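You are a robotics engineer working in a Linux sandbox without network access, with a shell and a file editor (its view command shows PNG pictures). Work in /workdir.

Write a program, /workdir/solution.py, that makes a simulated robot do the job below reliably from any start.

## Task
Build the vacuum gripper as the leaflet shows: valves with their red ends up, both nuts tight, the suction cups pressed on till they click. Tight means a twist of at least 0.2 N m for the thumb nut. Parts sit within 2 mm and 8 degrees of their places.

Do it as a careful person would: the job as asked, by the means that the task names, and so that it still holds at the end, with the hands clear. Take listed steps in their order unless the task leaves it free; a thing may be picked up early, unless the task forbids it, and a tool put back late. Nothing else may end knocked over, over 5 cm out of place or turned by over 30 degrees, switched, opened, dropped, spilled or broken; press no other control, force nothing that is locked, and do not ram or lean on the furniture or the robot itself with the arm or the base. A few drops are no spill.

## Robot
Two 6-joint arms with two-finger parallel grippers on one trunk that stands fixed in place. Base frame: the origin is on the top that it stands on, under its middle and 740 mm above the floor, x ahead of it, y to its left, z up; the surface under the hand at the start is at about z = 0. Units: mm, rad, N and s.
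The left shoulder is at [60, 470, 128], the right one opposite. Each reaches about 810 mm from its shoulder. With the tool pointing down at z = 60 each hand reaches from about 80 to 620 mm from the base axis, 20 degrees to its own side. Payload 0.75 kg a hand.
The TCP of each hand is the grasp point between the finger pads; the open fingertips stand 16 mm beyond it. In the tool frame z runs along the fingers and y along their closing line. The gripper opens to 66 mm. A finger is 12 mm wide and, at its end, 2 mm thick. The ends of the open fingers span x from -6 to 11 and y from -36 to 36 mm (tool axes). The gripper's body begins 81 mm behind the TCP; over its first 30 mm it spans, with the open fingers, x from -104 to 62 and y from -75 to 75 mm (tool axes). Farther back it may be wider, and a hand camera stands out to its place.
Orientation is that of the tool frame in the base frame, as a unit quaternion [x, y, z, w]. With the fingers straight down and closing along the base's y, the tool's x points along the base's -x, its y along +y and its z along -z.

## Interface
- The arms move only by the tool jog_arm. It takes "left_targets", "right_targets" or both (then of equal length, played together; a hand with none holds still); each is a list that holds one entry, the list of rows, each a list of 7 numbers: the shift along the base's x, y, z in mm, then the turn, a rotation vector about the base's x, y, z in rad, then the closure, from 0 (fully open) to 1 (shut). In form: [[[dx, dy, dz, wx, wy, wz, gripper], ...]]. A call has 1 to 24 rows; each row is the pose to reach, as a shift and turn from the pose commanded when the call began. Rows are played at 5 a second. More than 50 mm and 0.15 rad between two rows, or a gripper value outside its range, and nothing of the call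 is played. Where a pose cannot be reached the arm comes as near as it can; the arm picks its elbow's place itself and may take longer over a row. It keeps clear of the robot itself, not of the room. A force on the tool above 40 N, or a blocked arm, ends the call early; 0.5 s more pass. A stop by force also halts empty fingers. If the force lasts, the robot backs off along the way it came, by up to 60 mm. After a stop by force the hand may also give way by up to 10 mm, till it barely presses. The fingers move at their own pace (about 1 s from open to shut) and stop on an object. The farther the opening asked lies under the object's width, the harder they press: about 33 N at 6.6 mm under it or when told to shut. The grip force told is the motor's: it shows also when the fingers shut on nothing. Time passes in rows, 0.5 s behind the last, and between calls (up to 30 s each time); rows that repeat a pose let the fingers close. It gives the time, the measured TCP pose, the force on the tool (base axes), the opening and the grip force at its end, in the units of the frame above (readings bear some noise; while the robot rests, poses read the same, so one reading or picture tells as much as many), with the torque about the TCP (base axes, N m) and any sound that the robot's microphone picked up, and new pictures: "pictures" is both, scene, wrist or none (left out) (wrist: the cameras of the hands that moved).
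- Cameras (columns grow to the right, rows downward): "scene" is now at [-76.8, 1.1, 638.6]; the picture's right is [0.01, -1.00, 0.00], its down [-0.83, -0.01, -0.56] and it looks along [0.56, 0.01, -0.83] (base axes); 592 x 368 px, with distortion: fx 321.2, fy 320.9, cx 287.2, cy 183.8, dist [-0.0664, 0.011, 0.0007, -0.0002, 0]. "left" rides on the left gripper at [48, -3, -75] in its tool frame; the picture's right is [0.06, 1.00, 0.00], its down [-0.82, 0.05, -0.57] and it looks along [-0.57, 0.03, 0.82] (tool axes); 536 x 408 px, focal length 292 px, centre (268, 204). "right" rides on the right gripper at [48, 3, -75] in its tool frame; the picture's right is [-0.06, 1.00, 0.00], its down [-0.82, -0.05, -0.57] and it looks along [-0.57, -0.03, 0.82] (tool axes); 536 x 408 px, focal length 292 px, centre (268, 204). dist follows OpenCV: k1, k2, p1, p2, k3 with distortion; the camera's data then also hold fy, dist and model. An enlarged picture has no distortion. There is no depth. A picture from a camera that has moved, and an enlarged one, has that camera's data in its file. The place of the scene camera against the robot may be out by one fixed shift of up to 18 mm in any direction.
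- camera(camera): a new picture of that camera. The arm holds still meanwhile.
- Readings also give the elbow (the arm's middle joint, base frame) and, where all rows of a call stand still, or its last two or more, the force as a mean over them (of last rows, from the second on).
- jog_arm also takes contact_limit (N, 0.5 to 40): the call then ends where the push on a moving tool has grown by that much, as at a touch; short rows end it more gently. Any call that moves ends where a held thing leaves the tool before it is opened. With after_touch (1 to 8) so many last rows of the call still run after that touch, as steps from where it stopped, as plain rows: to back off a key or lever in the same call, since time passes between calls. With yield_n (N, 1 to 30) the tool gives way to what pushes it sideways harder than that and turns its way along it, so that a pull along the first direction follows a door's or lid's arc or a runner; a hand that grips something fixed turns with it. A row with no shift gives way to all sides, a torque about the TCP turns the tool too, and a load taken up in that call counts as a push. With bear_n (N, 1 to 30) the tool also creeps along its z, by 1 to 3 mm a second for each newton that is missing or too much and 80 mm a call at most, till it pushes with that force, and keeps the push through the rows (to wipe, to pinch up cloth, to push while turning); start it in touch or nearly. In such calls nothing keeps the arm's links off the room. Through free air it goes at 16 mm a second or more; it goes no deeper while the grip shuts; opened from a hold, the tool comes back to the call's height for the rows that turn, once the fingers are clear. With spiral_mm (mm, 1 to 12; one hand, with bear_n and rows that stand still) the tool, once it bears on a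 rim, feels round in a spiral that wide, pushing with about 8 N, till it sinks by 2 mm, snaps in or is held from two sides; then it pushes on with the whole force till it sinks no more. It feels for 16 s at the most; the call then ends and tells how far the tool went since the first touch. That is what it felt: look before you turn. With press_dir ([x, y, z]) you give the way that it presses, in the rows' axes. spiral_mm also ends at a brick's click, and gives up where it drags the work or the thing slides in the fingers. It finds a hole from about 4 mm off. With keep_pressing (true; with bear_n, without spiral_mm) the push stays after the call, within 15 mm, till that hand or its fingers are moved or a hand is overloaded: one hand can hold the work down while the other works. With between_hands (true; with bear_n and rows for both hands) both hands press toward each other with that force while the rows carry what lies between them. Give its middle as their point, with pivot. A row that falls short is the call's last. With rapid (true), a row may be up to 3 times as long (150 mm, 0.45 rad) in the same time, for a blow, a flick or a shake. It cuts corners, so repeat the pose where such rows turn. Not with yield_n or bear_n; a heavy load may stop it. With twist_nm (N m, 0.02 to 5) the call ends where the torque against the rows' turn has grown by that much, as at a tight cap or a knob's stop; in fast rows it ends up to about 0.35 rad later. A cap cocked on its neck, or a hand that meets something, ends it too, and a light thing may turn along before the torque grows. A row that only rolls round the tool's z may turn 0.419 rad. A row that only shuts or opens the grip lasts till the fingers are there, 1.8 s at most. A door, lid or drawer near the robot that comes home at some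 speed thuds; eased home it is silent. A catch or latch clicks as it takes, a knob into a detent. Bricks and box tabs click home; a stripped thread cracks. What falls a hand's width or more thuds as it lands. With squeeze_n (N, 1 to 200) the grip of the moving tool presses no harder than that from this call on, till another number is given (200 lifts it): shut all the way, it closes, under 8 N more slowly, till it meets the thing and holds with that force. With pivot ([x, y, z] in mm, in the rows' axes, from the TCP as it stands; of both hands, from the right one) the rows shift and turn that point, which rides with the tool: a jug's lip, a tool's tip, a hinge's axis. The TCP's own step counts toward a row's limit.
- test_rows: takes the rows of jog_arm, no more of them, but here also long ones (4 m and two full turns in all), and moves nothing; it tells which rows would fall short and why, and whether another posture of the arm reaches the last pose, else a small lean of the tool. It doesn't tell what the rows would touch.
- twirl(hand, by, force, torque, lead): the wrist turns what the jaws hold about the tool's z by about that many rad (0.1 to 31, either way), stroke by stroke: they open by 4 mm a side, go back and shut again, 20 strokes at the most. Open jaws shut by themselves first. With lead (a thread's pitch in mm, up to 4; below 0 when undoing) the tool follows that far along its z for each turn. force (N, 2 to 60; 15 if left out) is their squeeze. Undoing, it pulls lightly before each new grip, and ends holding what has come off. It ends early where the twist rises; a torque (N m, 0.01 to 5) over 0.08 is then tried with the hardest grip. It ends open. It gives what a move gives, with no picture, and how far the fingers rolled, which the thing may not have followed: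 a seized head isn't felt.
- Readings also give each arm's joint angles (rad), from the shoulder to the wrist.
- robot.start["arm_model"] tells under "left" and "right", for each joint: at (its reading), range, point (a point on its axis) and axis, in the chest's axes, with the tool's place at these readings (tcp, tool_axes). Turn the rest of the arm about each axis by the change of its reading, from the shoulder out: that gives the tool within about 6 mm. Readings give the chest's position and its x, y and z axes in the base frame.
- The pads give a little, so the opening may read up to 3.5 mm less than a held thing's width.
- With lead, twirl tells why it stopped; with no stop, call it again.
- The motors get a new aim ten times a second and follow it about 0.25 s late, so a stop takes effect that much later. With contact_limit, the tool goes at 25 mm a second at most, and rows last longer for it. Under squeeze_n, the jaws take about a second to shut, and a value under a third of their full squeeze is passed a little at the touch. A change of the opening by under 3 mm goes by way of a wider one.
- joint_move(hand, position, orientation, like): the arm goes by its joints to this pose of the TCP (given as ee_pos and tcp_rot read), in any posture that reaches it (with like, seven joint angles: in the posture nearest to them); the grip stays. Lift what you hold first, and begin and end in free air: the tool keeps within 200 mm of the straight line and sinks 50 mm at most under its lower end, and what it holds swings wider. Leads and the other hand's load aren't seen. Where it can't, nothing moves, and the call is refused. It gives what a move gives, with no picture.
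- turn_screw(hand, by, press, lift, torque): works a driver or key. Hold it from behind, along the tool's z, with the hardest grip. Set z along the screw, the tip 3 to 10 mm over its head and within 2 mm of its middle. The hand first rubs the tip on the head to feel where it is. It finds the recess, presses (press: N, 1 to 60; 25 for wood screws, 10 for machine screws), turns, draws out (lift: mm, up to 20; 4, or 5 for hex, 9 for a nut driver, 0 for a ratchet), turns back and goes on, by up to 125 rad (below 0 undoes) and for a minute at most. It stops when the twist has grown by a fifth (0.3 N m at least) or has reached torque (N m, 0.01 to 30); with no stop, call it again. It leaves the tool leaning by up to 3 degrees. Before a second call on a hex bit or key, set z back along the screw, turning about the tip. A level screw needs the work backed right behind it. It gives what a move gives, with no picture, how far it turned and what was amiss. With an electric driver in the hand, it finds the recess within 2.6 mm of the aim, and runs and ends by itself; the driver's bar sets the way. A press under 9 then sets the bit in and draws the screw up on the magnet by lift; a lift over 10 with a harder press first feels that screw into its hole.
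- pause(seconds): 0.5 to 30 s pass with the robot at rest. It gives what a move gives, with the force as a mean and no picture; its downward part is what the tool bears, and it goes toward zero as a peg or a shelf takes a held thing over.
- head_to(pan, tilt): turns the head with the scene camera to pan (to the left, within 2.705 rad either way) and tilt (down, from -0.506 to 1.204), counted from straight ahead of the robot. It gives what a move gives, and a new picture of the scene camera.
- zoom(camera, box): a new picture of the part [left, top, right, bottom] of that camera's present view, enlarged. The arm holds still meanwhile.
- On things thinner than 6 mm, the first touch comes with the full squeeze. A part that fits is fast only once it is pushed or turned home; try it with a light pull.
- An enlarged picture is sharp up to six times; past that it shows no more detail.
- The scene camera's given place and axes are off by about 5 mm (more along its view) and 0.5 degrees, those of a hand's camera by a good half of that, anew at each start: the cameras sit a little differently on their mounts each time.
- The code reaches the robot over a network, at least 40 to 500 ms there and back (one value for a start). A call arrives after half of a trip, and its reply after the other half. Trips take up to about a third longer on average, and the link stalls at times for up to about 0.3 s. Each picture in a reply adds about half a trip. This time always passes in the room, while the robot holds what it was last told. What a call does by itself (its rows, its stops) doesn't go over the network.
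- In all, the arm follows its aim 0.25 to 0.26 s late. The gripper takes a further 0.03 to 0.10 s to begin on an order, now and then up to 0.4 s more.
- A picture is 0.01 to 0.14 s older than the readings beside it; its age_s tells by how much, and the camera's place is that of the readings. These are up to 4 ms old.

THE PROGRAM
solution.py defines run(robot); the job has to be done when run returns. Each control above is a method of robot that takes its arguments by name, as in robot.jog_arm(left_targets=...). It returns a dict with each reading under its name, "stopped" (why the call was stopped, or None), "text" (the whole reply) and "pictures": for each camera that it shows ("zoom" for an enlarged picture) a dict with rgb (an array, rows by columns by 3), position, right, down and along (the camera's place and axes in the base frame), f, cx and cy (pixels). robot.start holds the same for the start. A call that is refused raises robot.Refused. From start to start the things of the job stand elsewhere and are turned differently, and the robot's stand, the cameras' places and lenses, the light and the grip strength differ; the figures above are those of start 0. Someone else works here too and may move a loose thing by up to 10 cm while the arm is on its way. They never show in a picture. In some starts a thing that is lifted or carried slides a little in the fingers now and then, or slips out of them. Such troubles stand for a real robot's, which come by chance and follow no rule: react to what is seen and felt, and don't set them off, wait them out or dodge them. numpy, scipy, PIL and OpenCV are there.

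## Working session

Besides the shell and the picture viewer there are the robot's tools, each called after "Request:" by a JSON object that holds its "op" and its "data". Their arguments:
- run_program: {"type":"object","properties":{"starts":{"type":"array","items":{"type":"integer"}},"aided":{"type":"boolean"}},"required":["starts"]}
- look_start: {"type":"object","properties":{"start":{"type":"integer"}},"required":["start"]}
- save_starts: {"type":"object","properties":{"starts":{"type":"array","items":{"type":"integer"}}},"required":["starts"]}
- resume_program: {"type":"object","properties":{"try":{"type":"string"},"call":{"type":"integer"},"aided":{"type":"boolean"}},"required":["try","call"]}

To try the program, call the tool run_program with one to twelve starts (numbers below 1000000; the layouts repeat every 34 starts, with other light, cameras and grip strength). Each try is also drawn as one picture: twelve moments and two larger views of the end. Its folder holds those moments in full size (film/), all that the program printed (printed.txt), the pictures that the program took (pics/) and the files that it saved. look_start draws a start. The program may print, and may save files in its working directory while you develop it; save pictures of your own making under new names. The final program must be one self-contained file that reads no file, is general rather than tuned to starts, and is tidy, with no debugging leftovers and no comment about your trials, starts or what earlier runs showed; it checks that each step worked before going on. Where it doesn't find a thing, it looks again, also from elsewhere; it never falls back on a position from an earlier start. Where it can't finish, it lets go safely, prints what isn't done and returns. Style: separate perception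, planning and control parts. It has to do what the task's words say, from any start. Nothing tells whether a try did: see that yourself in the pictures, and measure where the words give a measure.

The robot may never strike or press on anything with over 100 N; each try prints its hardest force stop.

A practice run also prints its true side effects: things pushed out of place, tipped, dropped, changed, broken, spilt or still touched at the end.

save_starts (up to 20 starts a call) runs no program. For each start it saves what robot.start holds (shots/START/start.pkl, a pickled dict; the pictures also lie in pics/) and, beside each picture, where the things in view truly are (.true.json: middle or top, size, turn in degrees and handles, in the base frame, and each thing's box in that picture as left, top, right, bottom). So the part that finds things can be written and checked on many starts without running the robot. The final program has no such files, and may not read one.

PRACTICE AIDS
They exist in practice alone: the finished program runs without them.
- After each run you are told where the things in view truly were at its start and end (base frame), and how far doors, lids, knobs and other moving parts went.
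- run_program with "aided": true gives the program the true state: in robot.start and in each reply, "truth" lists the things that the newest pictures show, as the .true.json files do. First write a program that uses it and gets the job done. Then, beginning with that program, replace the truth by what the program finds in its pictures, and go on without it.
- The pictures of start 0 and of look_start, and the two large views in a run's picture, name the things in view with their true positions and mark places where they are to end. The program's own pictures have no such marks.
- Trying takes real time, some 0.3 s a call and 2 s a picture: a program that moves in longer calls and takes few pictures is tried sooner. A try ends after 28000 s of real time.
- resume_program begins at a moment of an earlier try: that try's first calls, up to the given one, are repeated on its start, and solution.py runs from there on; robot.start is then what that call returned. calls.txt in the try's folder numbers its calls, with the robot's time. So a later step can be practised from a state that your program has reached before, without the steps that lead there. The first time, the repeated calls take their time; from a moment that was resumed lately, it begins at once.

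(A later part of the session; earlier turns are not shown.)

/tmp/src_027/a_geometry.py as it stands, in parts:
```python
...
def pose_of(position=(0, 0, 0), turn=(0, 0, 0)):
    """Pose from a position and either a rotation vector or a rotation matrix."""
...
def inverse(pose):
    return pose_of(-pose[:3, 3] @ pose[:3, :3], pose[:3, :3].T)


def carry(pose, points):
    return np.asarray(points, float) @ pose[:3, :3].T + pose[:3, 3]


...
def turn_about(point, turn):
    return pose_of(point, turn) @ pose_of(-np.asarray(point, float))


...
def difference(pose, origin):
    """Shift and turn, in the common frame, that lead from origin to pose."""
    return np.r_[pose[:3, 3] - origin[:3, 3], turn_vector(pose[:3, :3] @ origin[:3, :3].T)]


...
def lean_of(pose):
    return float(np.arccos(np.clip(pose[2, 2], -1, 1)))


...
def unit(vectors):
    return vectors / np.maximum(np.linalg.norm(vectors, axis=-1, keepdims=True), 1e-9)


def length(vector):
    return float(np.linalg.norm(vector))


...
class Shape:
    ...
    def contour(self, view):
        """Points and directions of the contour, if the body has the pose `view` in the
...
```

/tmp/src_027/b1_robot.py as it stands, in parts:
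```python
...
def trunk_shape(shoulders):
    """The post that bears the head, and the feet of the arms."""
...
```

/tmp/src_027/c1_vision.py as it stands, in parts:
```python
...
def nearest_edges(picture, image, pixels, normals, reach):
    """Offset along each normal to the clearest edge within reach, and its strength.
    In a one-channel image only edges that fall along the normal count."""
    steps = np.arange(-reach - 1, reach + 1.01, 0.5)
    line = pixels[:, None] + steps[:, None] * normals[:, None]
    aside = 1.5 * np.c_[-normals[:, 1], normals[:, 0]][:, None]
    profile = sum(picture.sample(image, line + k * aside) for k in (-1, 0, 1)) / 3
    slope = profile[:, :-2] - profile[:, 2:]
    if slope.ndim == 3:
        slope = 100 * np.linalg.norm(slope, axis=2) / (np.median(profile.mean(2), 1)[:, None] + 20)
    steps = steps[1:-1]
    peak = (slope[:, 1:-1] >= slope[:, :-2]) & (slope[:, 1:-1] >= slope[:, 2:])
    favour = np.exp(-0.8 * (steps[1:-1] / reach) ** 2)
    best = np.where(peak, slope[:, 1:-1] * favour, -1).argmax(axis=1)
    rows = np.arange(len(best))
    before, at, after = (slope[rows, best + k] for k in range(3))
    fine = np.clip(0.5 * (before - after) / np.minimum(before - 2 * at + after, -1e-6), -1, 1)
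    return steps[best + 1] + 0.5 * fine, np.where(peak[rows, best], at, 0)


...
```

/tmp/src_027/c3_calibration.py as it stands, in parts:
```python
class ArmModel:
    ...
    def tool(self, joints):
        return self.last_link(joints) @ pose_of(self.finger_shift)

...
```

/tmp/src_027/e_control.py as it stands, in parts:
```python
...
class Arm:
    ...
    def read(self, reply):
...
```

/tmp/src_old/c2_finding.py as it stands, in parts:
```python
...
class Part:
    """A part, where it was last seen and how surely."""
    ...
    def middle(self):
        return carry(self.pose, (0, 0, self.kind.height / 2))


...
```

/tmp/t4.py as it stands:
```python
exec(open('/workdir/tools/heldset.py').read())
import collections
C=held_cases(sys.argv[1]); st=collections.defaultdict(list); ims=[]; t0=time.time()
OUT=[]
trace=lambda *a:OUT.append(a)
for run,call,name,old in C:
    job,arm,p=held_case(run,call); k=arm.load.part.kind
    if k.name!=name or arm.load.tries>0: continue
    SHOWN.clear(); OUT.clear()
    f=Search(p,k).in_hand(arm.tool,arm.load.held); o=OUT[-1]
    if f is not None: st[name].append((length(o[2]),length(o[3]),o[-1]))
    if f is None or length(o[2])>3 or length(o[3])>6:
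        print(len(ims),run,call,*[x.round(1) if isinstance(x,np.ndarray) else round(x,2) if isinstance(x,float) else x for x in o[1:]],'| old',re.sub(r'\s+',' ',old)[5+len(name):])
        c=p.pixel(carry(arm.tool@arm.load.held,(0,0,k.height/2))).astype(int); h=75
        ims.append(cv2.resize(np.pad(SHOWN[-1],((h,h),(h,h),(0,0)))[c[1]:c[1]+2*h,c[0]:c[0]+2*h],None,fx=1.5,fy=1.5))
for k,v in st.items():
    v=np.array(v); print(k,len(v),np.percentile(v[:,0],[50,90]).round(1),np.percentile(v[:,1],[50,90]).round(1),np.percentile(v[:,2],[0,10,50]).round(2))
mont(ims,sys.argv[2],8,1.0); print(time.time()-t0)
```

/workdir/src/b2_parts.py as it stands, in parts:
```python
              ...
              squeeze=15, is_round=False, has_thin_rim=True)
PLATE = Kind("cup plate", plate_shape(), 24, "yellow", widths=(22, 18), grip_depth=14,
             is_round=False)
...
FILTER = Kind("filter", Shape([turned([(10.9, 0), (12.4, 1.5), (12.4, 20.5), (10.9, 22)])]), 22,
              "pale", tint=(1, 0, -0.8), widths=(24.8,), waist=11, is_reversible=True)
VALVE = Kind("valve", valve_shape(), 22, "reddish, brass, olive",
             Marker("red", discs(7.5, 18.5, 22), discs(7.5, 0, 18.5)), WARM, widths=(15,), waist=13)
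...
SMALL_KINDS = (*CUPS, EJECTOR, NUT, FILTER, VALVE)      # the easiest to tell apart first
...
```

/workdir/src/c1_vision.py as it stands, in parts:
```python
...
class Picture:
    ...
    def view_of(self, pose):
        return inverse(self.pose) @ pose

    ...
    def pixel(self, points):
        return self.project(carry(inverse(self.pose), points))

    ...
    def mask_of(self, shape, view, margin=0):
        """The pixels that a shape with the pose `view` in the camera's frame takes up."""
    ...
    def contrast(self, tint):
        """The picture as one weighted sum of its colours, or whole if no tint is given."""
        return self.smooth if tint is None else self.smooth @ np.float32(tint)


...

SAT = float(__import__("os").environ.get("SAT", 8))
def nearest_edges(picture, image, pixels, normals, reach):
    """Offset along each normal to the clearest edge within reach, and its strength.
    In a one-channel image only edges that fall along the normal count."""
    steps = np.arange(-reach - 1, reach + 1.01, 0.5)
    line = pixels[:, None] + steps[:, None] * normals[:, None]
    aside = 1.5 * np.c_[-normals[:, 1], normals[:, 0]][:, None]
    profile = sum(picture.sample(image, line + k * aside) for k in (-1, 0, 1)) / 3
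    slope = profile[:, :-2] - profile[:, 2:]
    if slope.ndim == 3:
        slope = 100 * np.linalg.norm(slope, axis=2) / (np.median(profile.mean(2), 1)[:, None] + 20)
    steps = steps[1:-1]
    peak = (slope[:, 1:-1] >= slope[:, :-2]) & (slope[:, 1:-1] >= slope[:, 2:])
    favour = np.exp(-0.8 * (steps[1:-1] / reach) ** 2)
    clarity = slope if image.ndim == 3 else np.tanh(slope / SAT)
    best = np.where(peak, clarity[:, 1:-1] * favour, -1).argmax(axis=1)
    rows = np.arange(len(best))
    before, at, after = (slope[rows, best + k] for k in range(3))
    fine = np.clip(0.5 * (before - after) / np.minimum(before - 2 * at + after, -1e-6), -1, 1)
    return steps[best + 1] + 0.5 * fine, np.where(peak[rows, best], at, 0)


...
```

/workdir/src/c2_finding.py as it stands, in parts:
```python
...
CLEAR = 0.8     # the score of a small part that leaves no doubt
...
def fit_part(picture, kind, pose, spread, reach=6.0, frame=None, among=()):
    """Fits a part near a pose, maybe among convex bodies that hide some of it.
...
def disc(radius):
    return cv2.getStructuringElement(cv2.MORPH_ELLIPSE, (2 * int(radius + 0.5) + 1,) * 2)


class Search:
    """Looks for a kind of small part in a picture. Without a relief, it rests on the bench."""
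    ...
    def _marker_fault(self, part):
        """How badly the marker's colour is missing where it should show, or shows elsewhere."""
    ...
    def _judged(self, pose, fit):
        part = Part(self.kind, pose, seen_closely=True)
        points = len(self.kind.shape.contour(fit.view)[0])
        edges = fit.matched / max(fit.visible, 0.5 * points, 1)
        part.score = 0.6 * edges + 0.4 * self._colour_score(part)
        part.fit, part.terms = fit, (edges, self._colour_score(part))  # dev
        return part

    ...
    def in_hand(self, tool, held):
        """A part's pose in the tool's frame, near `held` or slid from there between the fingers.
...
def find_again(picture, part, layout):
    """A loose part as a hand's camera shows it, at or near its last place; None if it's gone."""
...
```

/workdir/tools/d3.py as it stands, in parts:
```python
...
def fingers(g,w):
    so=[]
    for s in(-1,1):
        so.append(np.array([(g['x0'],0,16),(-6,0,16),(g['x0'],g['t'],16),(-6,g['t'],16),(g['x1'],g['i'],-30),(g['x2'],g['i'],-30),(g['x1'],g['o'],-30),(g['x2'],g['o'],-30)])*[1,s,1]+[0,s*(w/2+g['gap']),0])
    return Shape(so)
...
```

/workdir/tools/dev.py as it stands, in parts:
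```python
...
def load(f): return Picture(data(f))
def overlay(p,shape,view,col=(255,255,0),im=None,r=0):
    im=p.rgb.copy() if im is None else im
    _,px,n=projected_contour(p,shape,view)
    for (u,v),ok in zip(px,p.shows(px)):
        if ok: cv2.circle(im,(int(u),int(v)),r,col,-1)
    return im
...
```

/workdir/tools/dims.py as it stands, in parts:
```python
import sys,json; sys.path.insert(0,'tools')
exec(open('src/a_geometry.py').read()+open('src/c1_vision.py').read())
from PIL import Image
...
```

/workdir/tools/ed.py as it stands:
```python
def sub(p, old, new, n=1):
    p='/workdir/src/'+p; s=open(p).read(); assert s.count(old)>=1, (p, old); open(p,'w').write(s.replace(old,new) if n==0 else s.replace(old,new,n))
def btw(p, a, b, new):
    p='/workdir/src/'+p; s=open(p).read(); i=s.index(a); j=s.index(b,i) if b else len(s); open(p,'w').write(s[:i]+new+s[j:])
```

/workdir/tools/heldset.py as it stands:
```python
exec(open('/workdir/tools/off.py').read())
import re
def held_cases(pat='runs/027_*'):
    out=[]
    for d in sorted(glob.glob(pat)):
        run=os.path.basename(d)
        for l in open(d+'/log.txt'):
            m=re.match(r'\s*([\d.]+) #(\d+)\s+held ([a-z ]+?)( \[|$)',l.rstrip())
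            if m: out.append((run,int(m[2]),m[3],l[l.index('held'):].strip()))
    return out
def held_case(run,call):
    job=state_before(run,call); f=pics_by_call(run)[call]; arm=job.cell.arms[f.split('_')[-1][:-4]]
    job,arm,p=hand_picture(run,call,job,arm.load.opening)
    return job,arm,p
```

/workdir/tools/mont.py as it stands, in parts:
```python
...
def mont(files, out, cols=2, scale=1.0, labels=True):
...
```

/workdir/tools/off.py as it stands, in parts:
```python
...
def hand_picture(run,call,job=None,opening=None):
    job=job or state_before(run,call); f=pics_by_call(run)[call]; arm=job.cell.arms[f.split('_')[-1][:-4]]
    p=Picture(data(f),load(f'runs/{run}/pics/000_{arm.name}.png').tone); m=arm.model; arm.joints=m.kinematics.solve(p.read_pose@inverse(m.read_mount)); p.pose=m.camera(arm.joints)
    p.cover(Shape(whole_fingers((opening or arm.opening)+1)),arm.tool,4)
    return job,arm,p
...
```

```bash
cd /workdir && python - <<'E'
exec(open('/workdir/tools/ed.py').read())
sub('c1_vision.py','''    clarity = slope if image.ndim == 3 else np.tanh(slope / SAT)
    best = np.where(peak, clarity[:, 1:-1] * favour, -1).argmax(axis=1)''','''    best = np.where(peak, slope[:, 1:-1] * favour, -1).argmax(axis=1)''')
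sub('c1_vision.py','SAT = float(__import__("os").environ.get("SAT", 8))\n','')
E
cat > /tmp/t5.py <<'E'
exec(open('/workdir/tools/heldset.py').read())
ims=[]
for run,call in (('027_start19',219),('027_start3',166),('027_start4',273),('027_start12',61),('027_start12',85)):
    job,arm,p=held_case(run,call); k=arm.load.part.kind; held=arm.load.held; tool=arm.tool
    S=Search(p,k); top=carry(held,(0,0,22))
    c=p.pixel(carry(tool@held,(0,0,11))).astype(int); h=55
    def crop(im): return cv2.resize(im[c[1]-h:c[1]+h,c[0]-h:c[0]+h],None,fx=3,fy=3,interpolation=cv2.INTER_NEAREST)
    pose,fit=fit_part(p,k,tool@held,(2,.4,2.5,.004,.08,.004),8,tool@pose_of(top))
    J=S._judged(pose,fit); print(run,call,difference(inverse(tool)@pose,held)*D,fit.matched,fit.visible,np.array(J.terms),J.score)
    g=p.contrast(k.tint); g=((g-g[c[1]-h:c[1]+h,c[0]-h:c[0]+h].min())*5).clip(0,255).astype(np.uint8)
    ims+=[crop(overlay(p,k.shape,p.view_of(tool@held))),crop(overlay(p,k.shape,fit.view)),crop(np.dstack([g]*3)),crop(np.dstack([S.mask*200]*3))]
mont([ims[i*4+j] for j in range(4) for i in range(5)],'v/a.png',5,1.0)
E
python /tmp/t5.py
```

```text
027_start19 219 [-0.77 -0.25 -0.51  0.   -1.63  0.  ] 46 56 [0.72 0.82] 0.7644415876586855
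027_start3 166 [-0.6   0.02  0.17  0.   -1.3   0.  ] 50 57 [0.79 0.84] 0.8115111627306749
027_start4 273 [ 2.22  0.18 -1.21 -0.02  7.67 -0.01] 52 71 [0.73 0.98] 0.832910447046658
027_start12 61 [ 0.6  -0.21  1.14  0.02  0.43 -0.  ] 40 69 [ 0.58 -0.05] 0.3272919624456633
027_start12 85 [-1.12 -0.05 -0.87  0.01  0.34 -0.  ] 47 69 [0.68 0.94] 0.7849254829491985
```

View /workdir/v/a.png

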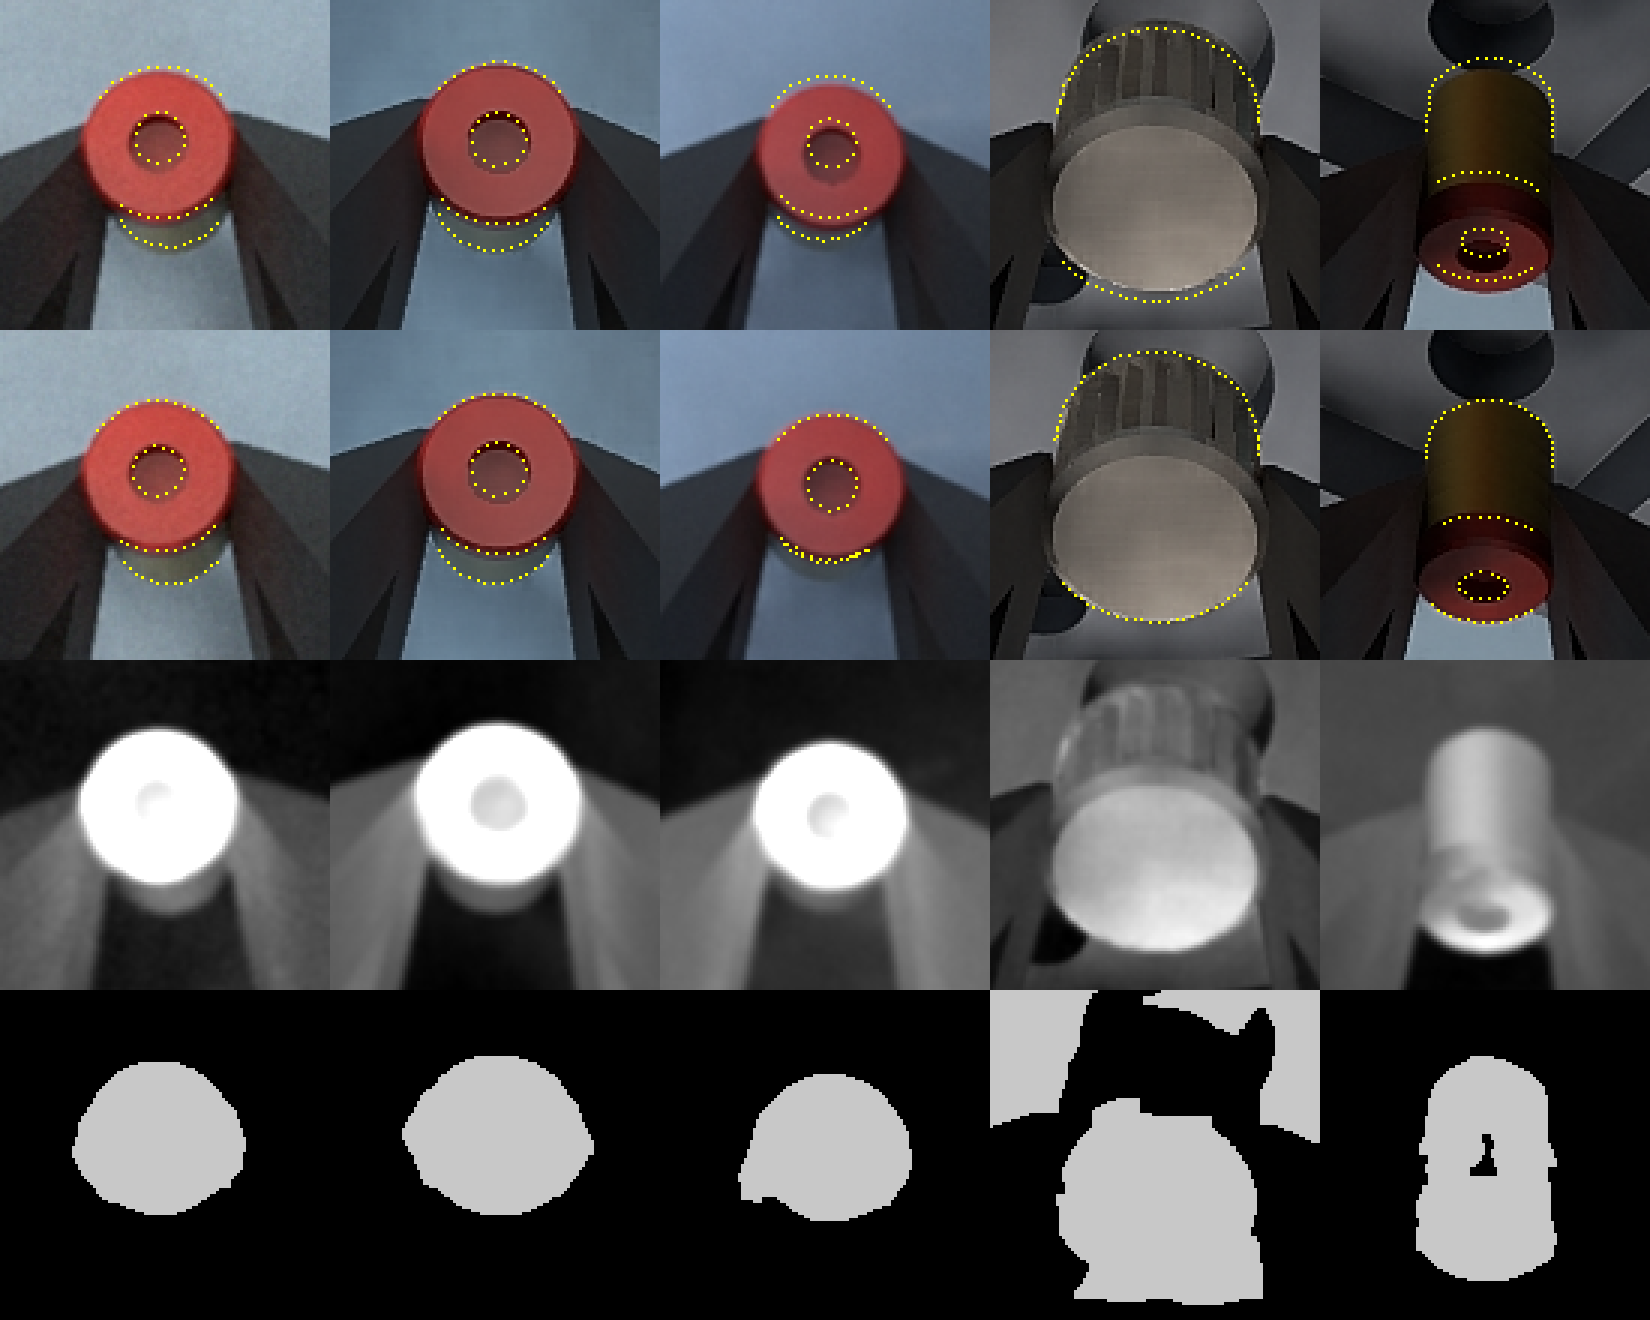

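```bash
cd /workdir && python - <<'E'
exec(open('/workdir/tools/ed.py').read())
btw('c2_finding.py','    def _colour_score','    def refined','''    def _filling(self, part):
        """How well a part's silhouette is filled with its colours, and nothing around it."""
        picture, view = self.picture, self.picture.view_of(part.pose)
        inside, seen = picture.mask_of(self.kind.shape, view), 1 - picture.covered
        scale = picture.f / max(view[2, 3], 40)
        around = cv2.dilate(inside, disc(4 * scale)) - cv2.dilate(inside, disc(0.7 * scale))
        within, beside = ((self.mask & region & seen).sum() / ((region & seen).sum() + 1)
                          for region in (inside, around))
        return float(within - beside)

    def _judged(self, pose, fit):
        """The part, scored by its edges and its colours; these count less where they are dim."""
        part = Part(self.kind, pose, seen_closely=True)
        edges = fit.matched / max(fit.visible, 0.4 * len(self.kind.shape.contour(fit.view)[0]), 1)
        part.score = (0.6 * edges + 0.4 * max(self._filling(part), edges - 0.3)
                      - 0.7 * self._marker_fault(part))
        part.fit, part.terms = fit, (edges, self._filling(part), self._marker_fault(part))  # dev
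        return part

''')
btw('c2_finding.py','    def in_hand','        trace("   held"','''    def in_hand(self, tool, held):
        """A part's pose in the tool's frame, near `held` or slid from there between the fingers.
        None if the picture doesn't bear out any. An end alone looks like a part seen end-on, so
        such a slide doesn't count."""
        kind, top = self.kind, carry(held, (0, 0, self.kind.height))
        spread = (2, 0.4, 2.5, 0.08 if kind.has_thin_rim else 0.004, 0.08, 0.004)
        sways = (0, -0.2, 0.2) if kind.has_thin_rim else (0,)
        found, to_beat = None, 0.4
        for swing, down, sway in itertools.product((0, -0.2, 0.2, -0.45, 0.45), (0, -5, 5), sways):
            slid = pose_of((0, 0, down)) @ turn_about(top, (sway, swing, 0)) @ held
            pose, fit = fit_part(self.picture, kind, tool @ slid, spread, 8,
                                 tool @ pose_of(top + (0, 0, down)))
            score = self._judged(pose, fit).score if kind in SMALL_KINDS else fit.share
            pose = inverse(tool) @ pose
            turn = length(difference(pose, held)[3:])
            end_on = kind in (FILTER, VALVE) and abs(unit(fit.view[:3, 3]) @ fit.view[:3, 2]) > 0.96
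            if score - 0.3 * turn > to_beat and fit.matched > 15 and not (end_on and turn > 0.1):
                found, to_beat = pose, score - 0.3 * turn + 0.08
                best = fit  # dev
            to_beat = max(to_beat, 0.55)
            if to_beat > CLEAR:
                break
''')
E
cat > /tmp/t6.py <<'E'
exec(open('/workdir/tools/off.py').read())
import re,collections
pat=sys.argv[1]; only=sys.argv[3] if len(sys.argv)>3 else 'odd'
OUT=[]; trace=lambda *a:OUT.append(a); st=collections.defaultdict(list); ims=[]; t0=time.time()
for d in sorted(glob.glob(pat)):
    run=os.path.basename(d); seen=set()
    for f in sorted(glob.glob(d+'/o_*_sight_*.jpg')+glob.glob(d+'/o_*_missing_*.jpg')):
        m=re.match(r'o_(\d+)_[a-z]+_(.*)\.jpg',os.path.basename(f)); call=int(m[1]); name=m[2].replace('_',' ')
        if call in seen or name in('gasket','cup plate'): continue
        seen.add(call)
        job,arm,p=hand_picture(run,call,opening=66); L=job.layout
        L.trunk=trunk_shape([a.kinematics.shoulder for a in job.cell.arms.values()])
        part=min((q for q in L.loose if q.kind.name==name),key=lambda q:length((q.middle-arm.tool[:3,3])[:2])); L.loose.remove(part)
        SHOWN.clear(); OUT.clear(); t1=time.time()
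        r=find_again(p,part,L); o=OUT[-1]; dt=time.time()-t1
        odd=r is None or r.is_astray or part.is_astray or r.score<0.7 or length(o[1])>7
        if not odd: st[name].append((r.score,*r.terms,dt,r.foot))
        if odd:
            print(len(ims),run[4:],call,name,'prior',part.middle.round(),round(57.3*lean_of(part.pose)),'->',*[x.round(2) if isinstance(x,np.ndarray) else round(x,2) if isinstance(x,float) else x for x in (o[1].round(),*o[2:])],'%.1fs'%dt)
            c=p.pixel(part.middle+o[1]).astype(int).clip(0,p.size-1); h=64
            im=cv2.resize(np.pad(SHOWN[-1],((h,h),(h,h),(0,0)))[c[1]:c[1]+2*h,c[0]:c[0]+2*h],None,fx=1.4,fy=1.4)
            cv2.putText(im,str(len(ims)),(2,14),0,0.5,(255,255,255)); ims.append(im)
for k,v in st.items():
    v=np.array(v); print(k,len(v),'min',v.min(0),'med',np.median(v,0),'max',v.max(0))
mont(ims,sys.argv[2],10,1.0); print(time.time()-t0)
E
(python /tmp/t4.py 'runs/027_*' v/b.png > /tmp/o1.txt & python /tmp/t6.py 'runs/027_start1[0-8]' v/a.png > /tmp/o2.txt; wait); cut -c1-110 /tmp/o1.txt | grep -v "cup \[\|plate \[\|gasket \["; cat /tmp/o2.txt | sed 's/  */ /g'
```

```text
1 027_start1 475 large cup | old 
9 027_start4 273 valve [ 0.3  0.  -3.2] [-0.   0.5 -0. ] 40 52 0.89 | old  [ 0.05 -0.04 -3.92] [-0. 18.22 -0. 
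10 027_start9 65 ejector [ 3.2 -0.2  1.5] [-0.  1. -0.] 139 147 1.03 | old  [ 3.21 -0.18 1.53] [-0.03 1.05 -0.
ejector 10 [1.4 2.2] [1.1 1.5] [0.94 0.96 1.03]
filter 10 [0.7 1.3] [0.4 1.2] [0.55 0.65 0.92]
valve 69 [1.2 2. ] [0.7 1.3] [0.73 0.82 0.93]
gasket 9 [1.1 2.5] [0.3 2.5] [0.71 0.94 1.03]
cup plate 9 [0.6 2. ] [0.2 2.7] [0.9  0.92 0.95]
thumb nut 25 [0.6 1.2] [0.5 1.5] [0.91 0.97 1.03]
large cup 29 [1.1 2.9] [0.8 3.8] [0.83 0.88 0.98]
small cup 12 [0.6 1.5] [1.1 6.2] [0.76 0.81 0.89]
12.095329999923706
0 start10 93 valve prior [436. 90. 11.] 0 -> [ 2. -3. -3.] lean 18 126 136 [0.93 0.85 0. ] 0.82 0.8s
1 start10 131 valve prior [274. 87. 27.] 0 -> [ 0. -1. -2.] lean 0 94 129 [0.73 0.91 0. ] 0.8 0.7s
2 start10 133 valve prior [274. 86. 25.] 0 -> [ 1. 1. -1.] lean 1 88 107 [0.82 0.94 0. ] 0.87 0.0s
3 start10 166 valve prior [390. 231. 11.] 0 -> [ 3. -1. -2.] lean 17 130 137 [0.95 0.84 0. ] 0.82 0.8s
4 start10 184 valve prior [441. 227. 11.] 0 -> [ 4. -3. -4.] lean 19 121 135 [0.9 0.82 0. ] 0.79 0.8s
5 start10 529 small cup prior [305. -19. 12.] 76 -> [-8. 18. 9.] lean 107 130 187 [0.7 0.69 0. ] 0.61 1.3s
6 start10 532 small cup prior [296. -1. 16.] 180 -> [-1. -0. 4.] lean 107 123 164 [0.75 0.64 0. ] 0.62 1.3s
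7 start10 534 small cup prior [300. -9. 16.] 180 -> [-4. 8. 4.] lean 108 120 162 [0.74 0.64 0. ] 0.62 1.3s
8 start10 537 small cup prior [296. -2. 12.] 76 -> [ 4. 4. -1.] lean 44 56 123 [0.46 0.9 0. ] 0.55 1.6s
9 start10 549 small cup prior [298. 2. 12.] 76 -> [10. -7. 11.] lean 137 44 91 [0.48 0.68 0. ] 0.48 1.6s
10 start10 551 small cup prior [306. -5. 16.] 0 -> [-5. -6. 6.] lean 157 40 97 [0.41 0.69 0. ] 0.44 1.4s
11 start10 554 small cup prior [307. -14. 16.] 180 -> [-12. 13. 1.] lean 84 119 160 [0.74 0.63 0. ] 0.62 1.3s
12 start10 557 small cup prior [295. -1. 12.] 76 -> [ 14. -12. 13.] lean 117 47 92 [0.51 0.9 0. ] 0.59 1.6s
13 start10 569 small cup prior [298. 1. 12.] 76 -> [ 6. -13. 5.] lean 171 50 99 [0.51 0.69 0. ] 0.5 1.6s
14 start10 571 small cup prior [306. -6. 16.] 0 -> [-7. 3. 0.] lean 39 69 125 [0.55 0.57 0. ] 0.48 1.4s
15 start10 574 small cup prior [307. -13. 16.] 180 -> [-12. 11. 1.] lean 85 114 162 [0.7 0.63 0. ] 0.59 1.3s
16 start10 577 small cup prior [295. -1. 12.] 76 -> [ 9. -14. 12.] lean 119 53 93 [0.57 0.89 0. ] 0.62 1.8s
17 start10 589 small cup prior [298. 2. 12.] 76 -> [ 6. -15. 4.] lean 168 47 100 [0.47 0.71 0. ] 0.49 1.8s
18 start10 591 small cup prior [306. -6. 16.] 0 -> [-4. -8. -4.] lean 77 43 183 [0.23 0.65 0. ] 0.4 1.5s
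19 start10 594 small cup prior [307. -13. 16.] 180 -> [-12. 12. 1.] lean 83 110 163 [0.67 0.64 0. ] 0.58 1.4s
20 start10 597 small cup prior [296. -1. 12.] 76 -> [ 4. 3. -1.] lean 44 59 123 [0.48 0.9 0. ] 0.57 1.6s
21 start10 609 small cup prior [298. 1. 12.] 76 -> [ 9. -8. 9.] lean 136 48 99 [0.48 0.7 0. ] 0.49 1.6s
22 start10 611 small cup prior [306. -5. 16.] 0 -> [-5. -6. 4.] lean 156 41 98 [0.42 0.7 0. ] 0.45 1.4s
23 start10 614 small cup prior [307. -13. 16.] 180 -> [-12. 12. 1.] lean 83 116 164 [0.71 0.64 0. ] 0.6 1.4s
24 start10 617 small cup prior [295. -2. 12.] 76 -> [ 10. -15. 13.] lean 116 51 92 [0.55 0.9 0. ] 0.61 1.6s
25 start10 629 small cup prior [298. 1. 12.] 76 -> [ 9. -8. 8.] lean 137 44 97 [0.45 0.69 0. ] 0.47 1.6s
26 start10 631 small cup prior [306. -6. 16.] 0 -> [-5. -5. 5.] lean 157 42 97 [0.43 0.69 0. ] 0.45 1.4s
27 start10 634 small cup prior [308. -14. 16.] 180 -> [-12. 12. 2.] lean 84 111 164 [0.68 0.64 0. ] 0.58 1.4s
28 start10 637 small cup prior [295. -1. 12.] 76 -> [ 10. -15. 13.] lean 116 51 91 [0.56 0.9 0. ] 0.62 1.6s
29 start10 649 small cup prior [297. 1. 12.] 76 -> [10. -8. 8.] lean 137 46 97 [0.47 0.69 0. ] 0.48 1.6s
30 start10 651 small cup prior [306. -6. 16.] 0 -> [-4. -5. 5.] lean 157 41 96 [0.43 0.69 0. ] 0.45 1.4s
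31 start11 65 ejector prior [632. 291. 11.] 0 -> [-1. 11. 1.] lean 0 133 147 [0.9 0.96 0. ] 0.92 1.5s
32 start11 69 ejector prior [629. 301. 16.] 90 -> [ 1. 1. -4.] lean 0 153 166 [0.92 0.97 0. ] 0.94 1.5s
33 start11 71 ejector prior [631. 293. 11.] 0 -> [-1. 9. 1.] lean 0 129 137 [0.94 0.96 0. ] 0.95 1.4s
34 start11 75 ejector prior [632. 293. 11.] 0 -> [-1. 9. 1.] lean 0 143 151 [0.95 0.98 0. ] 0.96 1.4s
35 start11 112 ejector prior [373. 246. 11.] 0 -> [ 7. -1. -3.] lean 91 133 143 [0.93 0.89 0. ] 0.92 1.5s
36 start11 114 ejector prior [379. 245. 12.] 176 -> [ 1. 1. -3.] lean 89 143 143 [1. 0.94 0. ] 0.98 1.4s
37 start11 116 ejector prior [379. 246. 16.] 90 -> [ 3. -2. -8.] lean 91 95 96 [0.99 0.75 0. ] 0.89 2.1s
38 start11 168 ejector prior [373. 246. 11.] 0 -> [ 8. -1. -3.] lean 91 135 143 [0.94 0.89 0. ] 0.92 1.3s
39 start11 170 ejector prior [379. 245. 12.] 176 -> [ 1. 0. -3.] lean 89 139 140 [0.99 0.95 0. ] 0.97 1.3s
40 start11 172 ejector prior [379. 246. 16.] 90 -> [ 2. -2. -7.] lean 90 91 92 [0.99 0.79 0. ] 0.91 2.0s
41 start11 224 ejector prior [373. 246. 11.] 0 -> [ 8. -1. -3.] lean 91 135 143 [0.94 0.89 0. ] 0.92 1.3s
42 start11 226 ejector prior [379. 245. 12.] 176 -> [ 0. 1. -3.] lean 89 140 140 [1. 0.94 0. ] 0.97 1.3s
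43 start11 228 ejector prior [379. 246. 16.] 90 -> [ 3. -2. -8.] lean 91 93 94 [0.99 0.66 0. ] 0.87 2.1s
44 start12 114 valve prior [432. 294. 11.] 0 -> [ 1. -2. -7.] lean 6 103 128 [0.8 0.92 0. ] 0.77 0.9s
45 start12 163 valve prior [333. -64. 13.] 90 -> [-6. 3. 4.] lean 49 76 80 [0.95 0.98 0. ] 0.88 1.2s
46 start12 166 valve prior [474. 238. 11.] 0 -> [ 1. -2. -3.] lean 17 126 138 [0.91 0.85 0. ] 0.81 0.9s
47 start12 183 valve prior [391. 165. 11.] 0 -> [-0. -4. -4.] lean 21 123 136 [0.9 0.84 0. ] 0.8 0.8s
48 start12 198 valve prior [449. 192. 11.] 0 -> [-0. -4. -4.] lean 20 132 139 [0.95 0.84 0. ] 0.83 0.8s
49 start12 222 valve prior [333. -64. 13.] 90 -> [-6. 3. 4.] lean 49 80 84 [0.95 0.97 0. ] 0.88 0.9s
50 start12 229 valve prior [333. -64. 13.] 90 -> [-6. 2. 4.] lean 49 86 89 [0.97 0.97 0. ] 0.89 0.9s
51 start12 236 valve prior [333. -64. 13.] 90 -> [-6. 3. 4.] lean 49 80 83 [0.96 0.98 0. ] 0.89 0.9s
52 start12 243 valve prior [333. -64. 13.] 90 -> [-6. 3. 4.] lean 49 82 85 [0.96 0.98 0. ] 0.89 0.9s
53 start12 250 valve prior [333. -64. 13.] 90 -> [-6. 3. 3.] lean 48 74 77 [0.96 0.98 0. ] 0.89 0.9s
54 start12 257 valve prior [333. -64. 13.] 90 -> [-6. 2. 4.] lean 49 83 86 [0.97 0.98 0. ] 0.89 0.9s
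55 start12 264 valve prior [333. -64. 13.] 90 -> [-7. 2. 4.] lean 49 84 87 [0.97 0.98 0. ] 0.89 0.9s
56 start17 80 filter prior [253. 370. 12.] 90 -> [-2. 1. -2.] lean 89 87 115 [0.76 0.92 0. ] 0.82 0.0s
57 start17 82 filter prior [251. 370. 11.] 0 -> [0. 1. 0.] lean 92 106 115 [0.92 0.96 0. ] 0.94 0.4s
58 start17 85 filter prior [252. 370. 11.] 88 -> [2. 1. 0.] lean 89 102 115 [0.89 0.97 0. ] 0.92 0.0s
59 start17 148 valve prior [ 420. -180. 11.] 0 -> [-0. 2. -2.] lean 15 132 137 [0.96 0.88 0. ] 0.85 0.8s
60 start17 169 valve prior [118. 275. 11.] 0 -> [-0. -6. -4.] lean 21 129 136 [0.95 0.78 0. ] 0.8 0.8s
61 start17 189 valve prior [ 67. 178. 11.] 0 -> [-0. 0. -0.] lean 0 0 128 [0. 0. 0.29] -0.2 0.0s
62 start17 196 valve prior [ 84. 256. 11.] 0 -> [ 1. -5. -4.] lean 22 126 137 [0.92 0.81 0. ] 0.8 0.8s
63 start17 215 valve prior [489. 259. 11.] 0 -> [ 2. -2. -6.] lean 20 123 135 [0.91 0.82 0. ] 0.8 0.8s
64 start17 533 large cup prior [ 370. -102. 16.] 74 -> [12. -3. 2.] lean 180 110 142 [0.77 0.67 0. ] 0.73 1.4s
65 start17 536 large cup prior [ 383. -105. 18.] 180 -> [-1. 1. 1.] lean 180 63 108 [0.58 0.59 0. ] 0.59 2.5s
66 start17 540 large cup prior [ 375. -101. 16.] 74 -> [ 7. -6. 3.] lean 180 89 136 [0.65 0.67 0. ] 0.66 2.3s
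67 start17 544 large cup prior [ 398. -106. 16.] 74 -> [-16. 31. 0.] lean 75 32 152 [0.21 0.59 0. ] 0.36 2.7s
68 start17 547 large cup prior [385. -73. 18.] 0 -> [2. 0. 0.] lean 0 6 155 [ 0.04 -0.06 0. ] 0.0 0.0s
69 start17 554 large cup prior [ 370. -102. 16.] 74 -> [12. -3. 2.] lean 180 108 140 [0.77 0.67 0. ] 0.73 1.4s
70 start17 557 large cup prior [ 383. -105. 18.] 180 -> [-0. 1. 2.] lean 180 62 105 [0.59 0.57 0. ] 0.58 2.5s
71 start17 564 large cup prior [ 370. -102. 16.] 74 -> [12. -3. 2.] lean 180 109 143 [0.76 0.67 0. ] 0.72 1.4s
72 start17 588 large cup prior [ 383. -105. 18.] 180 -> [-0. 1. 2.] lean 180 72 117 [0.62 0.63 0. ] 0.62 2.4s
73 start17 591 large cup prior [378. -98. 16.] 74 -> [ 5. -6. 4.] lean 179 100 133 [0.75 0.67 0. ] 0.72 1.5s
74 start17 594 large cup prior [ 382. -105. 20.] 179 -> [ 0. 1. -0.] lean 179 68 111 [0.61 0.61 0. ] 0.61 2.3s
75 start17 597 large cup prior [ 380. -100. 16.] 74 -> [-0. -5. 2.] lean 179 112 162 [0.69 0.69 0. ] 0.61 2.1s
76 start17 599 large cup prior [ 362. -112. 16.] 74 -> [19. 7. 2.] lean 179 110 127 [0.87 0.55 0. ] 0.75 1.7s
77 start17 607 large cup prior [ 370. -102. 16.] 74 -> [12. -3. 2.] lean 180 108 143 [0.76 0.67 0. ] 0.72 1.4s
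78 start17 610 large cup prior [ 383. -105. 18.] 180 -> [-1. 1. 2.] lean 180 78 124 [0.63 0.65 0. ] 0.64 2.3s
79 start17 613 large cup prior [377. -96. 16.] 74 -> [ 6. -9. 4.] lean 179 101 132 [0.77 0.67 0. ] 0.73 1.5s
80 start17 616 large cup prior [ 382. -105. 20.] 179 -> [-0. 1. -0.] lean 180 83 128 [0.65 0.68 0. ] 0.66 2.3s
81 start17 619 large cup prior [376. -94. 16.] 74 -> [-11. -22. -0.] lean 73 28 135 [0.21 0.67 0. ] 0.39 2.1s
82 start17 622 large cup prior [ 362. -112. 16.] 74 -> [19. 7. 2.] lean 179 114 125 [0.91 0.54 0. ] 0.79 1.6s
83 start17 630 large cup prior [ 370. -102. 16.] 74 -> [12. -3. 2.] lean 180 108 141 [0.77 0.66 0. ] 0.72 1.3s
84 start17 633 large cup prior [ 383. -105. 18.] 180 -> [-0. 1. 2.] lean 180 68 113 [0.6 0.62 0. ] 0.61 2.2s
85 start17 636 large cup prior [ 379. -100. 16.] 74 -> [ 4. -5. 4.] lean 179 100 130 [0.77 0.67 0. ] 0.73 1.5s
86 start17 639 large cup prior [ 382. -105. 20.] 179 -> [ 0. 1. -0.] lean 180 68 112 [0.61 0.62 0. ] 0.61 2.2s
87 start17 642 large cup prior [380. -99. 16.] 74 -> [ 0. -6. 2.] lean 180 109 162 [0.67 0.68 0. ] 0.67 1.9s
88 start17 645 large cup prior [ 363. -114. 16.] 74 -> [20. 7. 1.] lean 179 103 126 [0.82 0.59 0. ] 0.73 1.4s
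89 start17 648 large cup prior [ 383. -106. 18.] 180 -> [-0. 2. 2.] lean 180 61 105 [0.58 0.57 0. ] 0.58 2.1s
90 start17 655 large cup prior [ 370. -102. 16.] 74 -> [12. -3. 2.] lean 180 109 144 [0.76 0.66 0. ] 0.72 1.3s
91 start17 658 large cup prior [ 383. -105. 18.] 180 -> [-0. 1. 1.] lean 180 72 120 [0.6 0.64 0. ] 0.62 2.2s
92 start17 661 large cup prior [377. -98. 16.] 74 -> [ 5. -7. 4.] lean 179 100 132 [0.76 0.66 0. ] 0.72 1.4s
93 start17 664 large cup prior [ 382. -104. 20.] 179 -> [-0. 1. -0.] lean 179 66 110 [0.6 0.6 0. ] 0.6 2.3s
94 start17 668 large cup prior [ 375. -100. 16.] 74 -> [28. -8. -0.] lean 76 23 141 [0.16 0.7 0. ] 0.38 2.6s
95 start17 708 large cup prior [ 406. -105. 16.] 74 -> [-22. 29. -0.] lean 75 38 148 [0.26 0.63 0. ] 0.41 2.6s
96 start17 711 large cup prior [387. -73. 18.] 0 -> [-0. -1. -0.] lean 0 5 140 [ 0.04 -0.03 0. ] 0.01 0.0s
97 start17 718 large cup prior [ 370. -102. 16.] 74 -> [12. -3. 2.] lean 180 108 141 [0.77 0.67 0. ] 0.73 1.4s
98 start17 721 large cup prior [ 383. -105. 18.] 180 -> [-0. 1. 1.] lean 179 67 112 [0.6 0.6 0. ] 0.6 2.0s
99 start17 725 large cup prior [ 375. -102. 16.] 74 -> [12. -3. 5.] lean 160 54 129 [0.42 0.74 0. ] 0.47 2.1s
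100 start17 728 large cup prior [ 398. -100. 16.] 74 -> [-15. -8. 2.] lean 180 102 128 [0.8 0.63 0. ] 0.73 1.4s
101 start17 731 large cup prior [ 383. -106. 18.] 180 -> [-0. 2. 2.] lean 180 61 106 [0.58 0.57 0. ] 0.57 2.0s
102 start17 738 large cup prior [ 370. -102. 16.] 74 -> [12. -3. 2.] lean 180 107 141 [0.76 0.67 0. ] 0.72 1.4s
103 start17 741 large cup prior [ 383. -105. 18.] 180 -> [-1. 2. 2.] lean 180 80 127 [0.63 0.67 0. ] 0.64 2.0s
104 start17 744 large cup prior [377. -95. 16.] 74 -> [-11. -24. 0.] lean 73 25 139 [0.18 0.67 0. ] 0.38 2.5s
105 start17 747 large cup prior [ 364. -117. 16.] 74 -> [ 0. 28. -1.] lean 75 37 155 [0.24 0.63 0. ] 0.39 2.1s
106 start17 749 large cup prior [368. -95. 16.] 74 -> [26. 11. 8.] lean 109 38 107 [0.36 0.6 0. ] 0.37 1.9s
107 start17 752 large cup prior [387. -93. 16.] 74 -> [-25. 5. 4.] lean 180 32 126 [0.25 0.47 0. ] 0.34 2.1s
108 start17 756 large cup prior [371. -94. 16.] 74 -> [ 10. -14. 1.] lean 180 78 108 [0.72 0.57 0. ] 0.66 1.6s
109 start17 760 large cup prior [ 382. -106. 18.] 180 -> [0. 3. 2.] lean 180 73 118 [0.62 0.64 0. ] 0.63 1.9s
110 start17 763 large cup prior [378. -98. 16.] 74 -> [ 5. -7. 4.] lean 179 101 132 [0.77 0.67 0. ] 0.73 1.5s
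111 start17 766 large cup prior [ 382. -105. 20.] 179 -> [-0. 1. -0.] lean 180 72 115 [0.63 0.64 0. ] 0.63 1.9s
112 start17 769 large cup prior [379. -98. 16.] 74 -> [-18. -16. -0.] lean 75 23 146 [0.16 0.65 0. ] 0.35 2.0s
113 start17 771 large cup prior [ 363. -116. 16.] 74 -> [21. 9. 2.] lean 179 101 131 [0.77 0.65 0. ] 0.72 1.4s
114 start17 774 large cup prior [ 383. -106. 18.] 180 -> [-1. 3. 2.] lean 180 80 126 [0.63 0.67 0. ] 0.65 2.0s
115 start17 777 large cup prior [376. -94. 16.] 74 -> [-12. -23. 0.] lean 73 23 141 [0.16 0.66 0. ] 0.36 2.1s
116 start17 779 large cup prior [ 361. -112. 16.] 74 -> [20. 8. 2.] lean 179 112 126 [0.89 0.55 0. ] 0.77 1.6s
117 start17 787 large cup prior [ 370. -102. 16.] 74 -> [12. -3. 2.] lean 180 110 143 [0.77 0.67 0. ] 0.73 1.3s
118 start17 790 large cup prior [ 383. -105. 18.] 180 -> [-0. 1. 2.] lean 180 64 108 [0.59 0.58 0. ] 0.59 1.9s
119 start17 797 large cup prior [ 370. -102. 16.] 74 -> [12. -3. 2.] lean 180 107 141 [0.76 0.66 0. ] 0.72 1.3s
120 start17 800 large cup prior [ 383. -105. 18.] 180 -> [-1. 1. 2.] lean 180 78 124 [0.63 0.67 0. ] 0.65 2.0s
121 start17 803 large cup prior [376. -96. 16.] 74 -> [ 6. -9. 4.] lean 179 103 133 [0.77 0.66 0. ] 0.73 1.5s
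122 start17 806 large cup prior [ 382. -105. 20.] 179 -> [0. 1. 0.] lean 180 74 117 [0.63 0.64 0. ] 0.64 2.0s
123 start17 809 large cup prior [378. -97. 16.] 74 -> [-13. -21. 0.] lean 73 21 138 [0.15 0.68 0. ] 0.36 2.5s
124 start17 812 large cup prior [ 364. -117. 16.] 74 -> [-3. 30. 3.] lean 180 36 129 [0.28 0.47 0. ] 0.36 2.1s
125 start17 816 large cup prior [372. -94. 16.] 74 -> [ 10. -14. 1.] lean 180 75 103 [0.73 0.56 0. ] 0.66 1.6s
126 start17 820 large cup prior [ 382. -107. 18.] 180 -> [1. 3. 2.] lean 180 67 112 [0.6 0.62 0. ] 0.61 1.9s
127 start17 823 large cup prior [380. -99. 16.] 74 -> [-19. -11. 0.] lean 73 29 156 [0.19 0.64 0. ] 0.37 2.0s
128 start17 826 large cup prior [ 364. -117. 16.] 74 -> [ 0. 29. -1.] lean 75 38 156 [0.24 0.62 0. ] 0.39 2.1s
129 start17 828 large cup prior [369. -95. 16.] 74 -> [25. 17. 1.] lean 179 38 123 [0.31 0.6 0. ] 0.43 2.7s
130 start17 832 large cup prior [394. -80. 18.] 0 -> [0. 1. 0.] lean 0 2 148 [ 0.01 -0.01 0. ] 0.0 0.0s
131 start17 839 large cup prior [ 369. -102. 16.] 74 -> [13. -3. 2.] lean 180 109 142 [0.77 0.66 0. ] 0.73 1.4s
132 start17 842 large cup prior [ 383. -105. 18.] 180 -> [-0. 1. 2.] lean 180 61 104 [0.59 0.57 0. ] 0.58 1.9s
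133 start17 849 large cup prior [ 369. -102. 16.] 74 -> [13. -3. 2.] lean 180 107 141 [0.76 0.66 0. ] 0.72 1.3s
134 start18 52 ejector prior [233. -27. 11.] 0 -> [-15. 1. 28.] lean 0 179 193 [0.93 0.97 0. ] 0.94 1.2s
135 start18 59 ejector prior [233. -27. 11.] 0 -> [-14. 1. 28.] lean 0 180 193 [0.93 0.98 0. ] 0.95 1.2s
136 start18 66 ejector prior [233. -27. 11.] 0 -> [-15. 2. 27.] lean 1 181 193 [0.94 0.97 0. ] 0.95 1.2s
137 start18 73 ejector prior [233. -27. 11.] 0 -> [-14. 1. 28.] lean 0 182 193 [0.94 0.97 0. ] 0.95 1.3s
138 start18 80 ejector prior [233. -27. 11.] 0 -> [-15. 2. 26.] lean 1 182 193 [0.94 0.98 0. ] 0.96 1.5s
139 start18 87 ejector prior [233. -27. 11.] 0 -> [-15. 1. 29.] lean 0 177 193 [0.92 0.97 0. ] 0.94 1.2s
140 start18 94 ejector prior [233. -27. 11.] 0 -> [-15. 1. 28.] lean 0 179 193 [0.93 0.98 0. ] 0.95 1.3s
ejector 9 min [ 0.92 0.92 0.91 0. 0.01 -3.04] med [0.95 0.95 0.95 0. 0.02 0.47] max [0.98 1. 0.96 0. 0.99 1.12]
filter 3 min [ 0.86 0.88 0.82 0. 0.01 -0.76] med [ 0.93 0.9 0.97 0. 0.01 -0.23] max [0.96 0.95 0.99 0. 0.02 0.4 ]
valve 8 min [ 0.75 0.67 0.86 0. 0.01 -1.58] med [ 0.81 0.75 0.88 0. 0.02 -1.31] max [ 0.88 0.85 0.93 0. 0.97 -0.77]
thumb nut 6 min [ 0.94 0.99 0.84 0. 0.02 -0.15] med [0.96 1. 0.91 0. 0.02 0.15] max [0.98 1. 0.95 0. 0.5 0.45]
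large cup 8 min [ 0.9 0.86 0.96 0. 0.03 -0.27] med [0.95 0.93 0.98 0. 0.03 0.7 ] max [0.98 0.97 0.99 0. 0.03 1.62]
small cup 2 min [0.84 0.78 0.92 0. 0.03 1.12] med [0.86 0.81 0.93 0. 0.03 1.2 ] max [0.88 0.84 0.94 0. 0.03 1.28]
224.55064058303833
```

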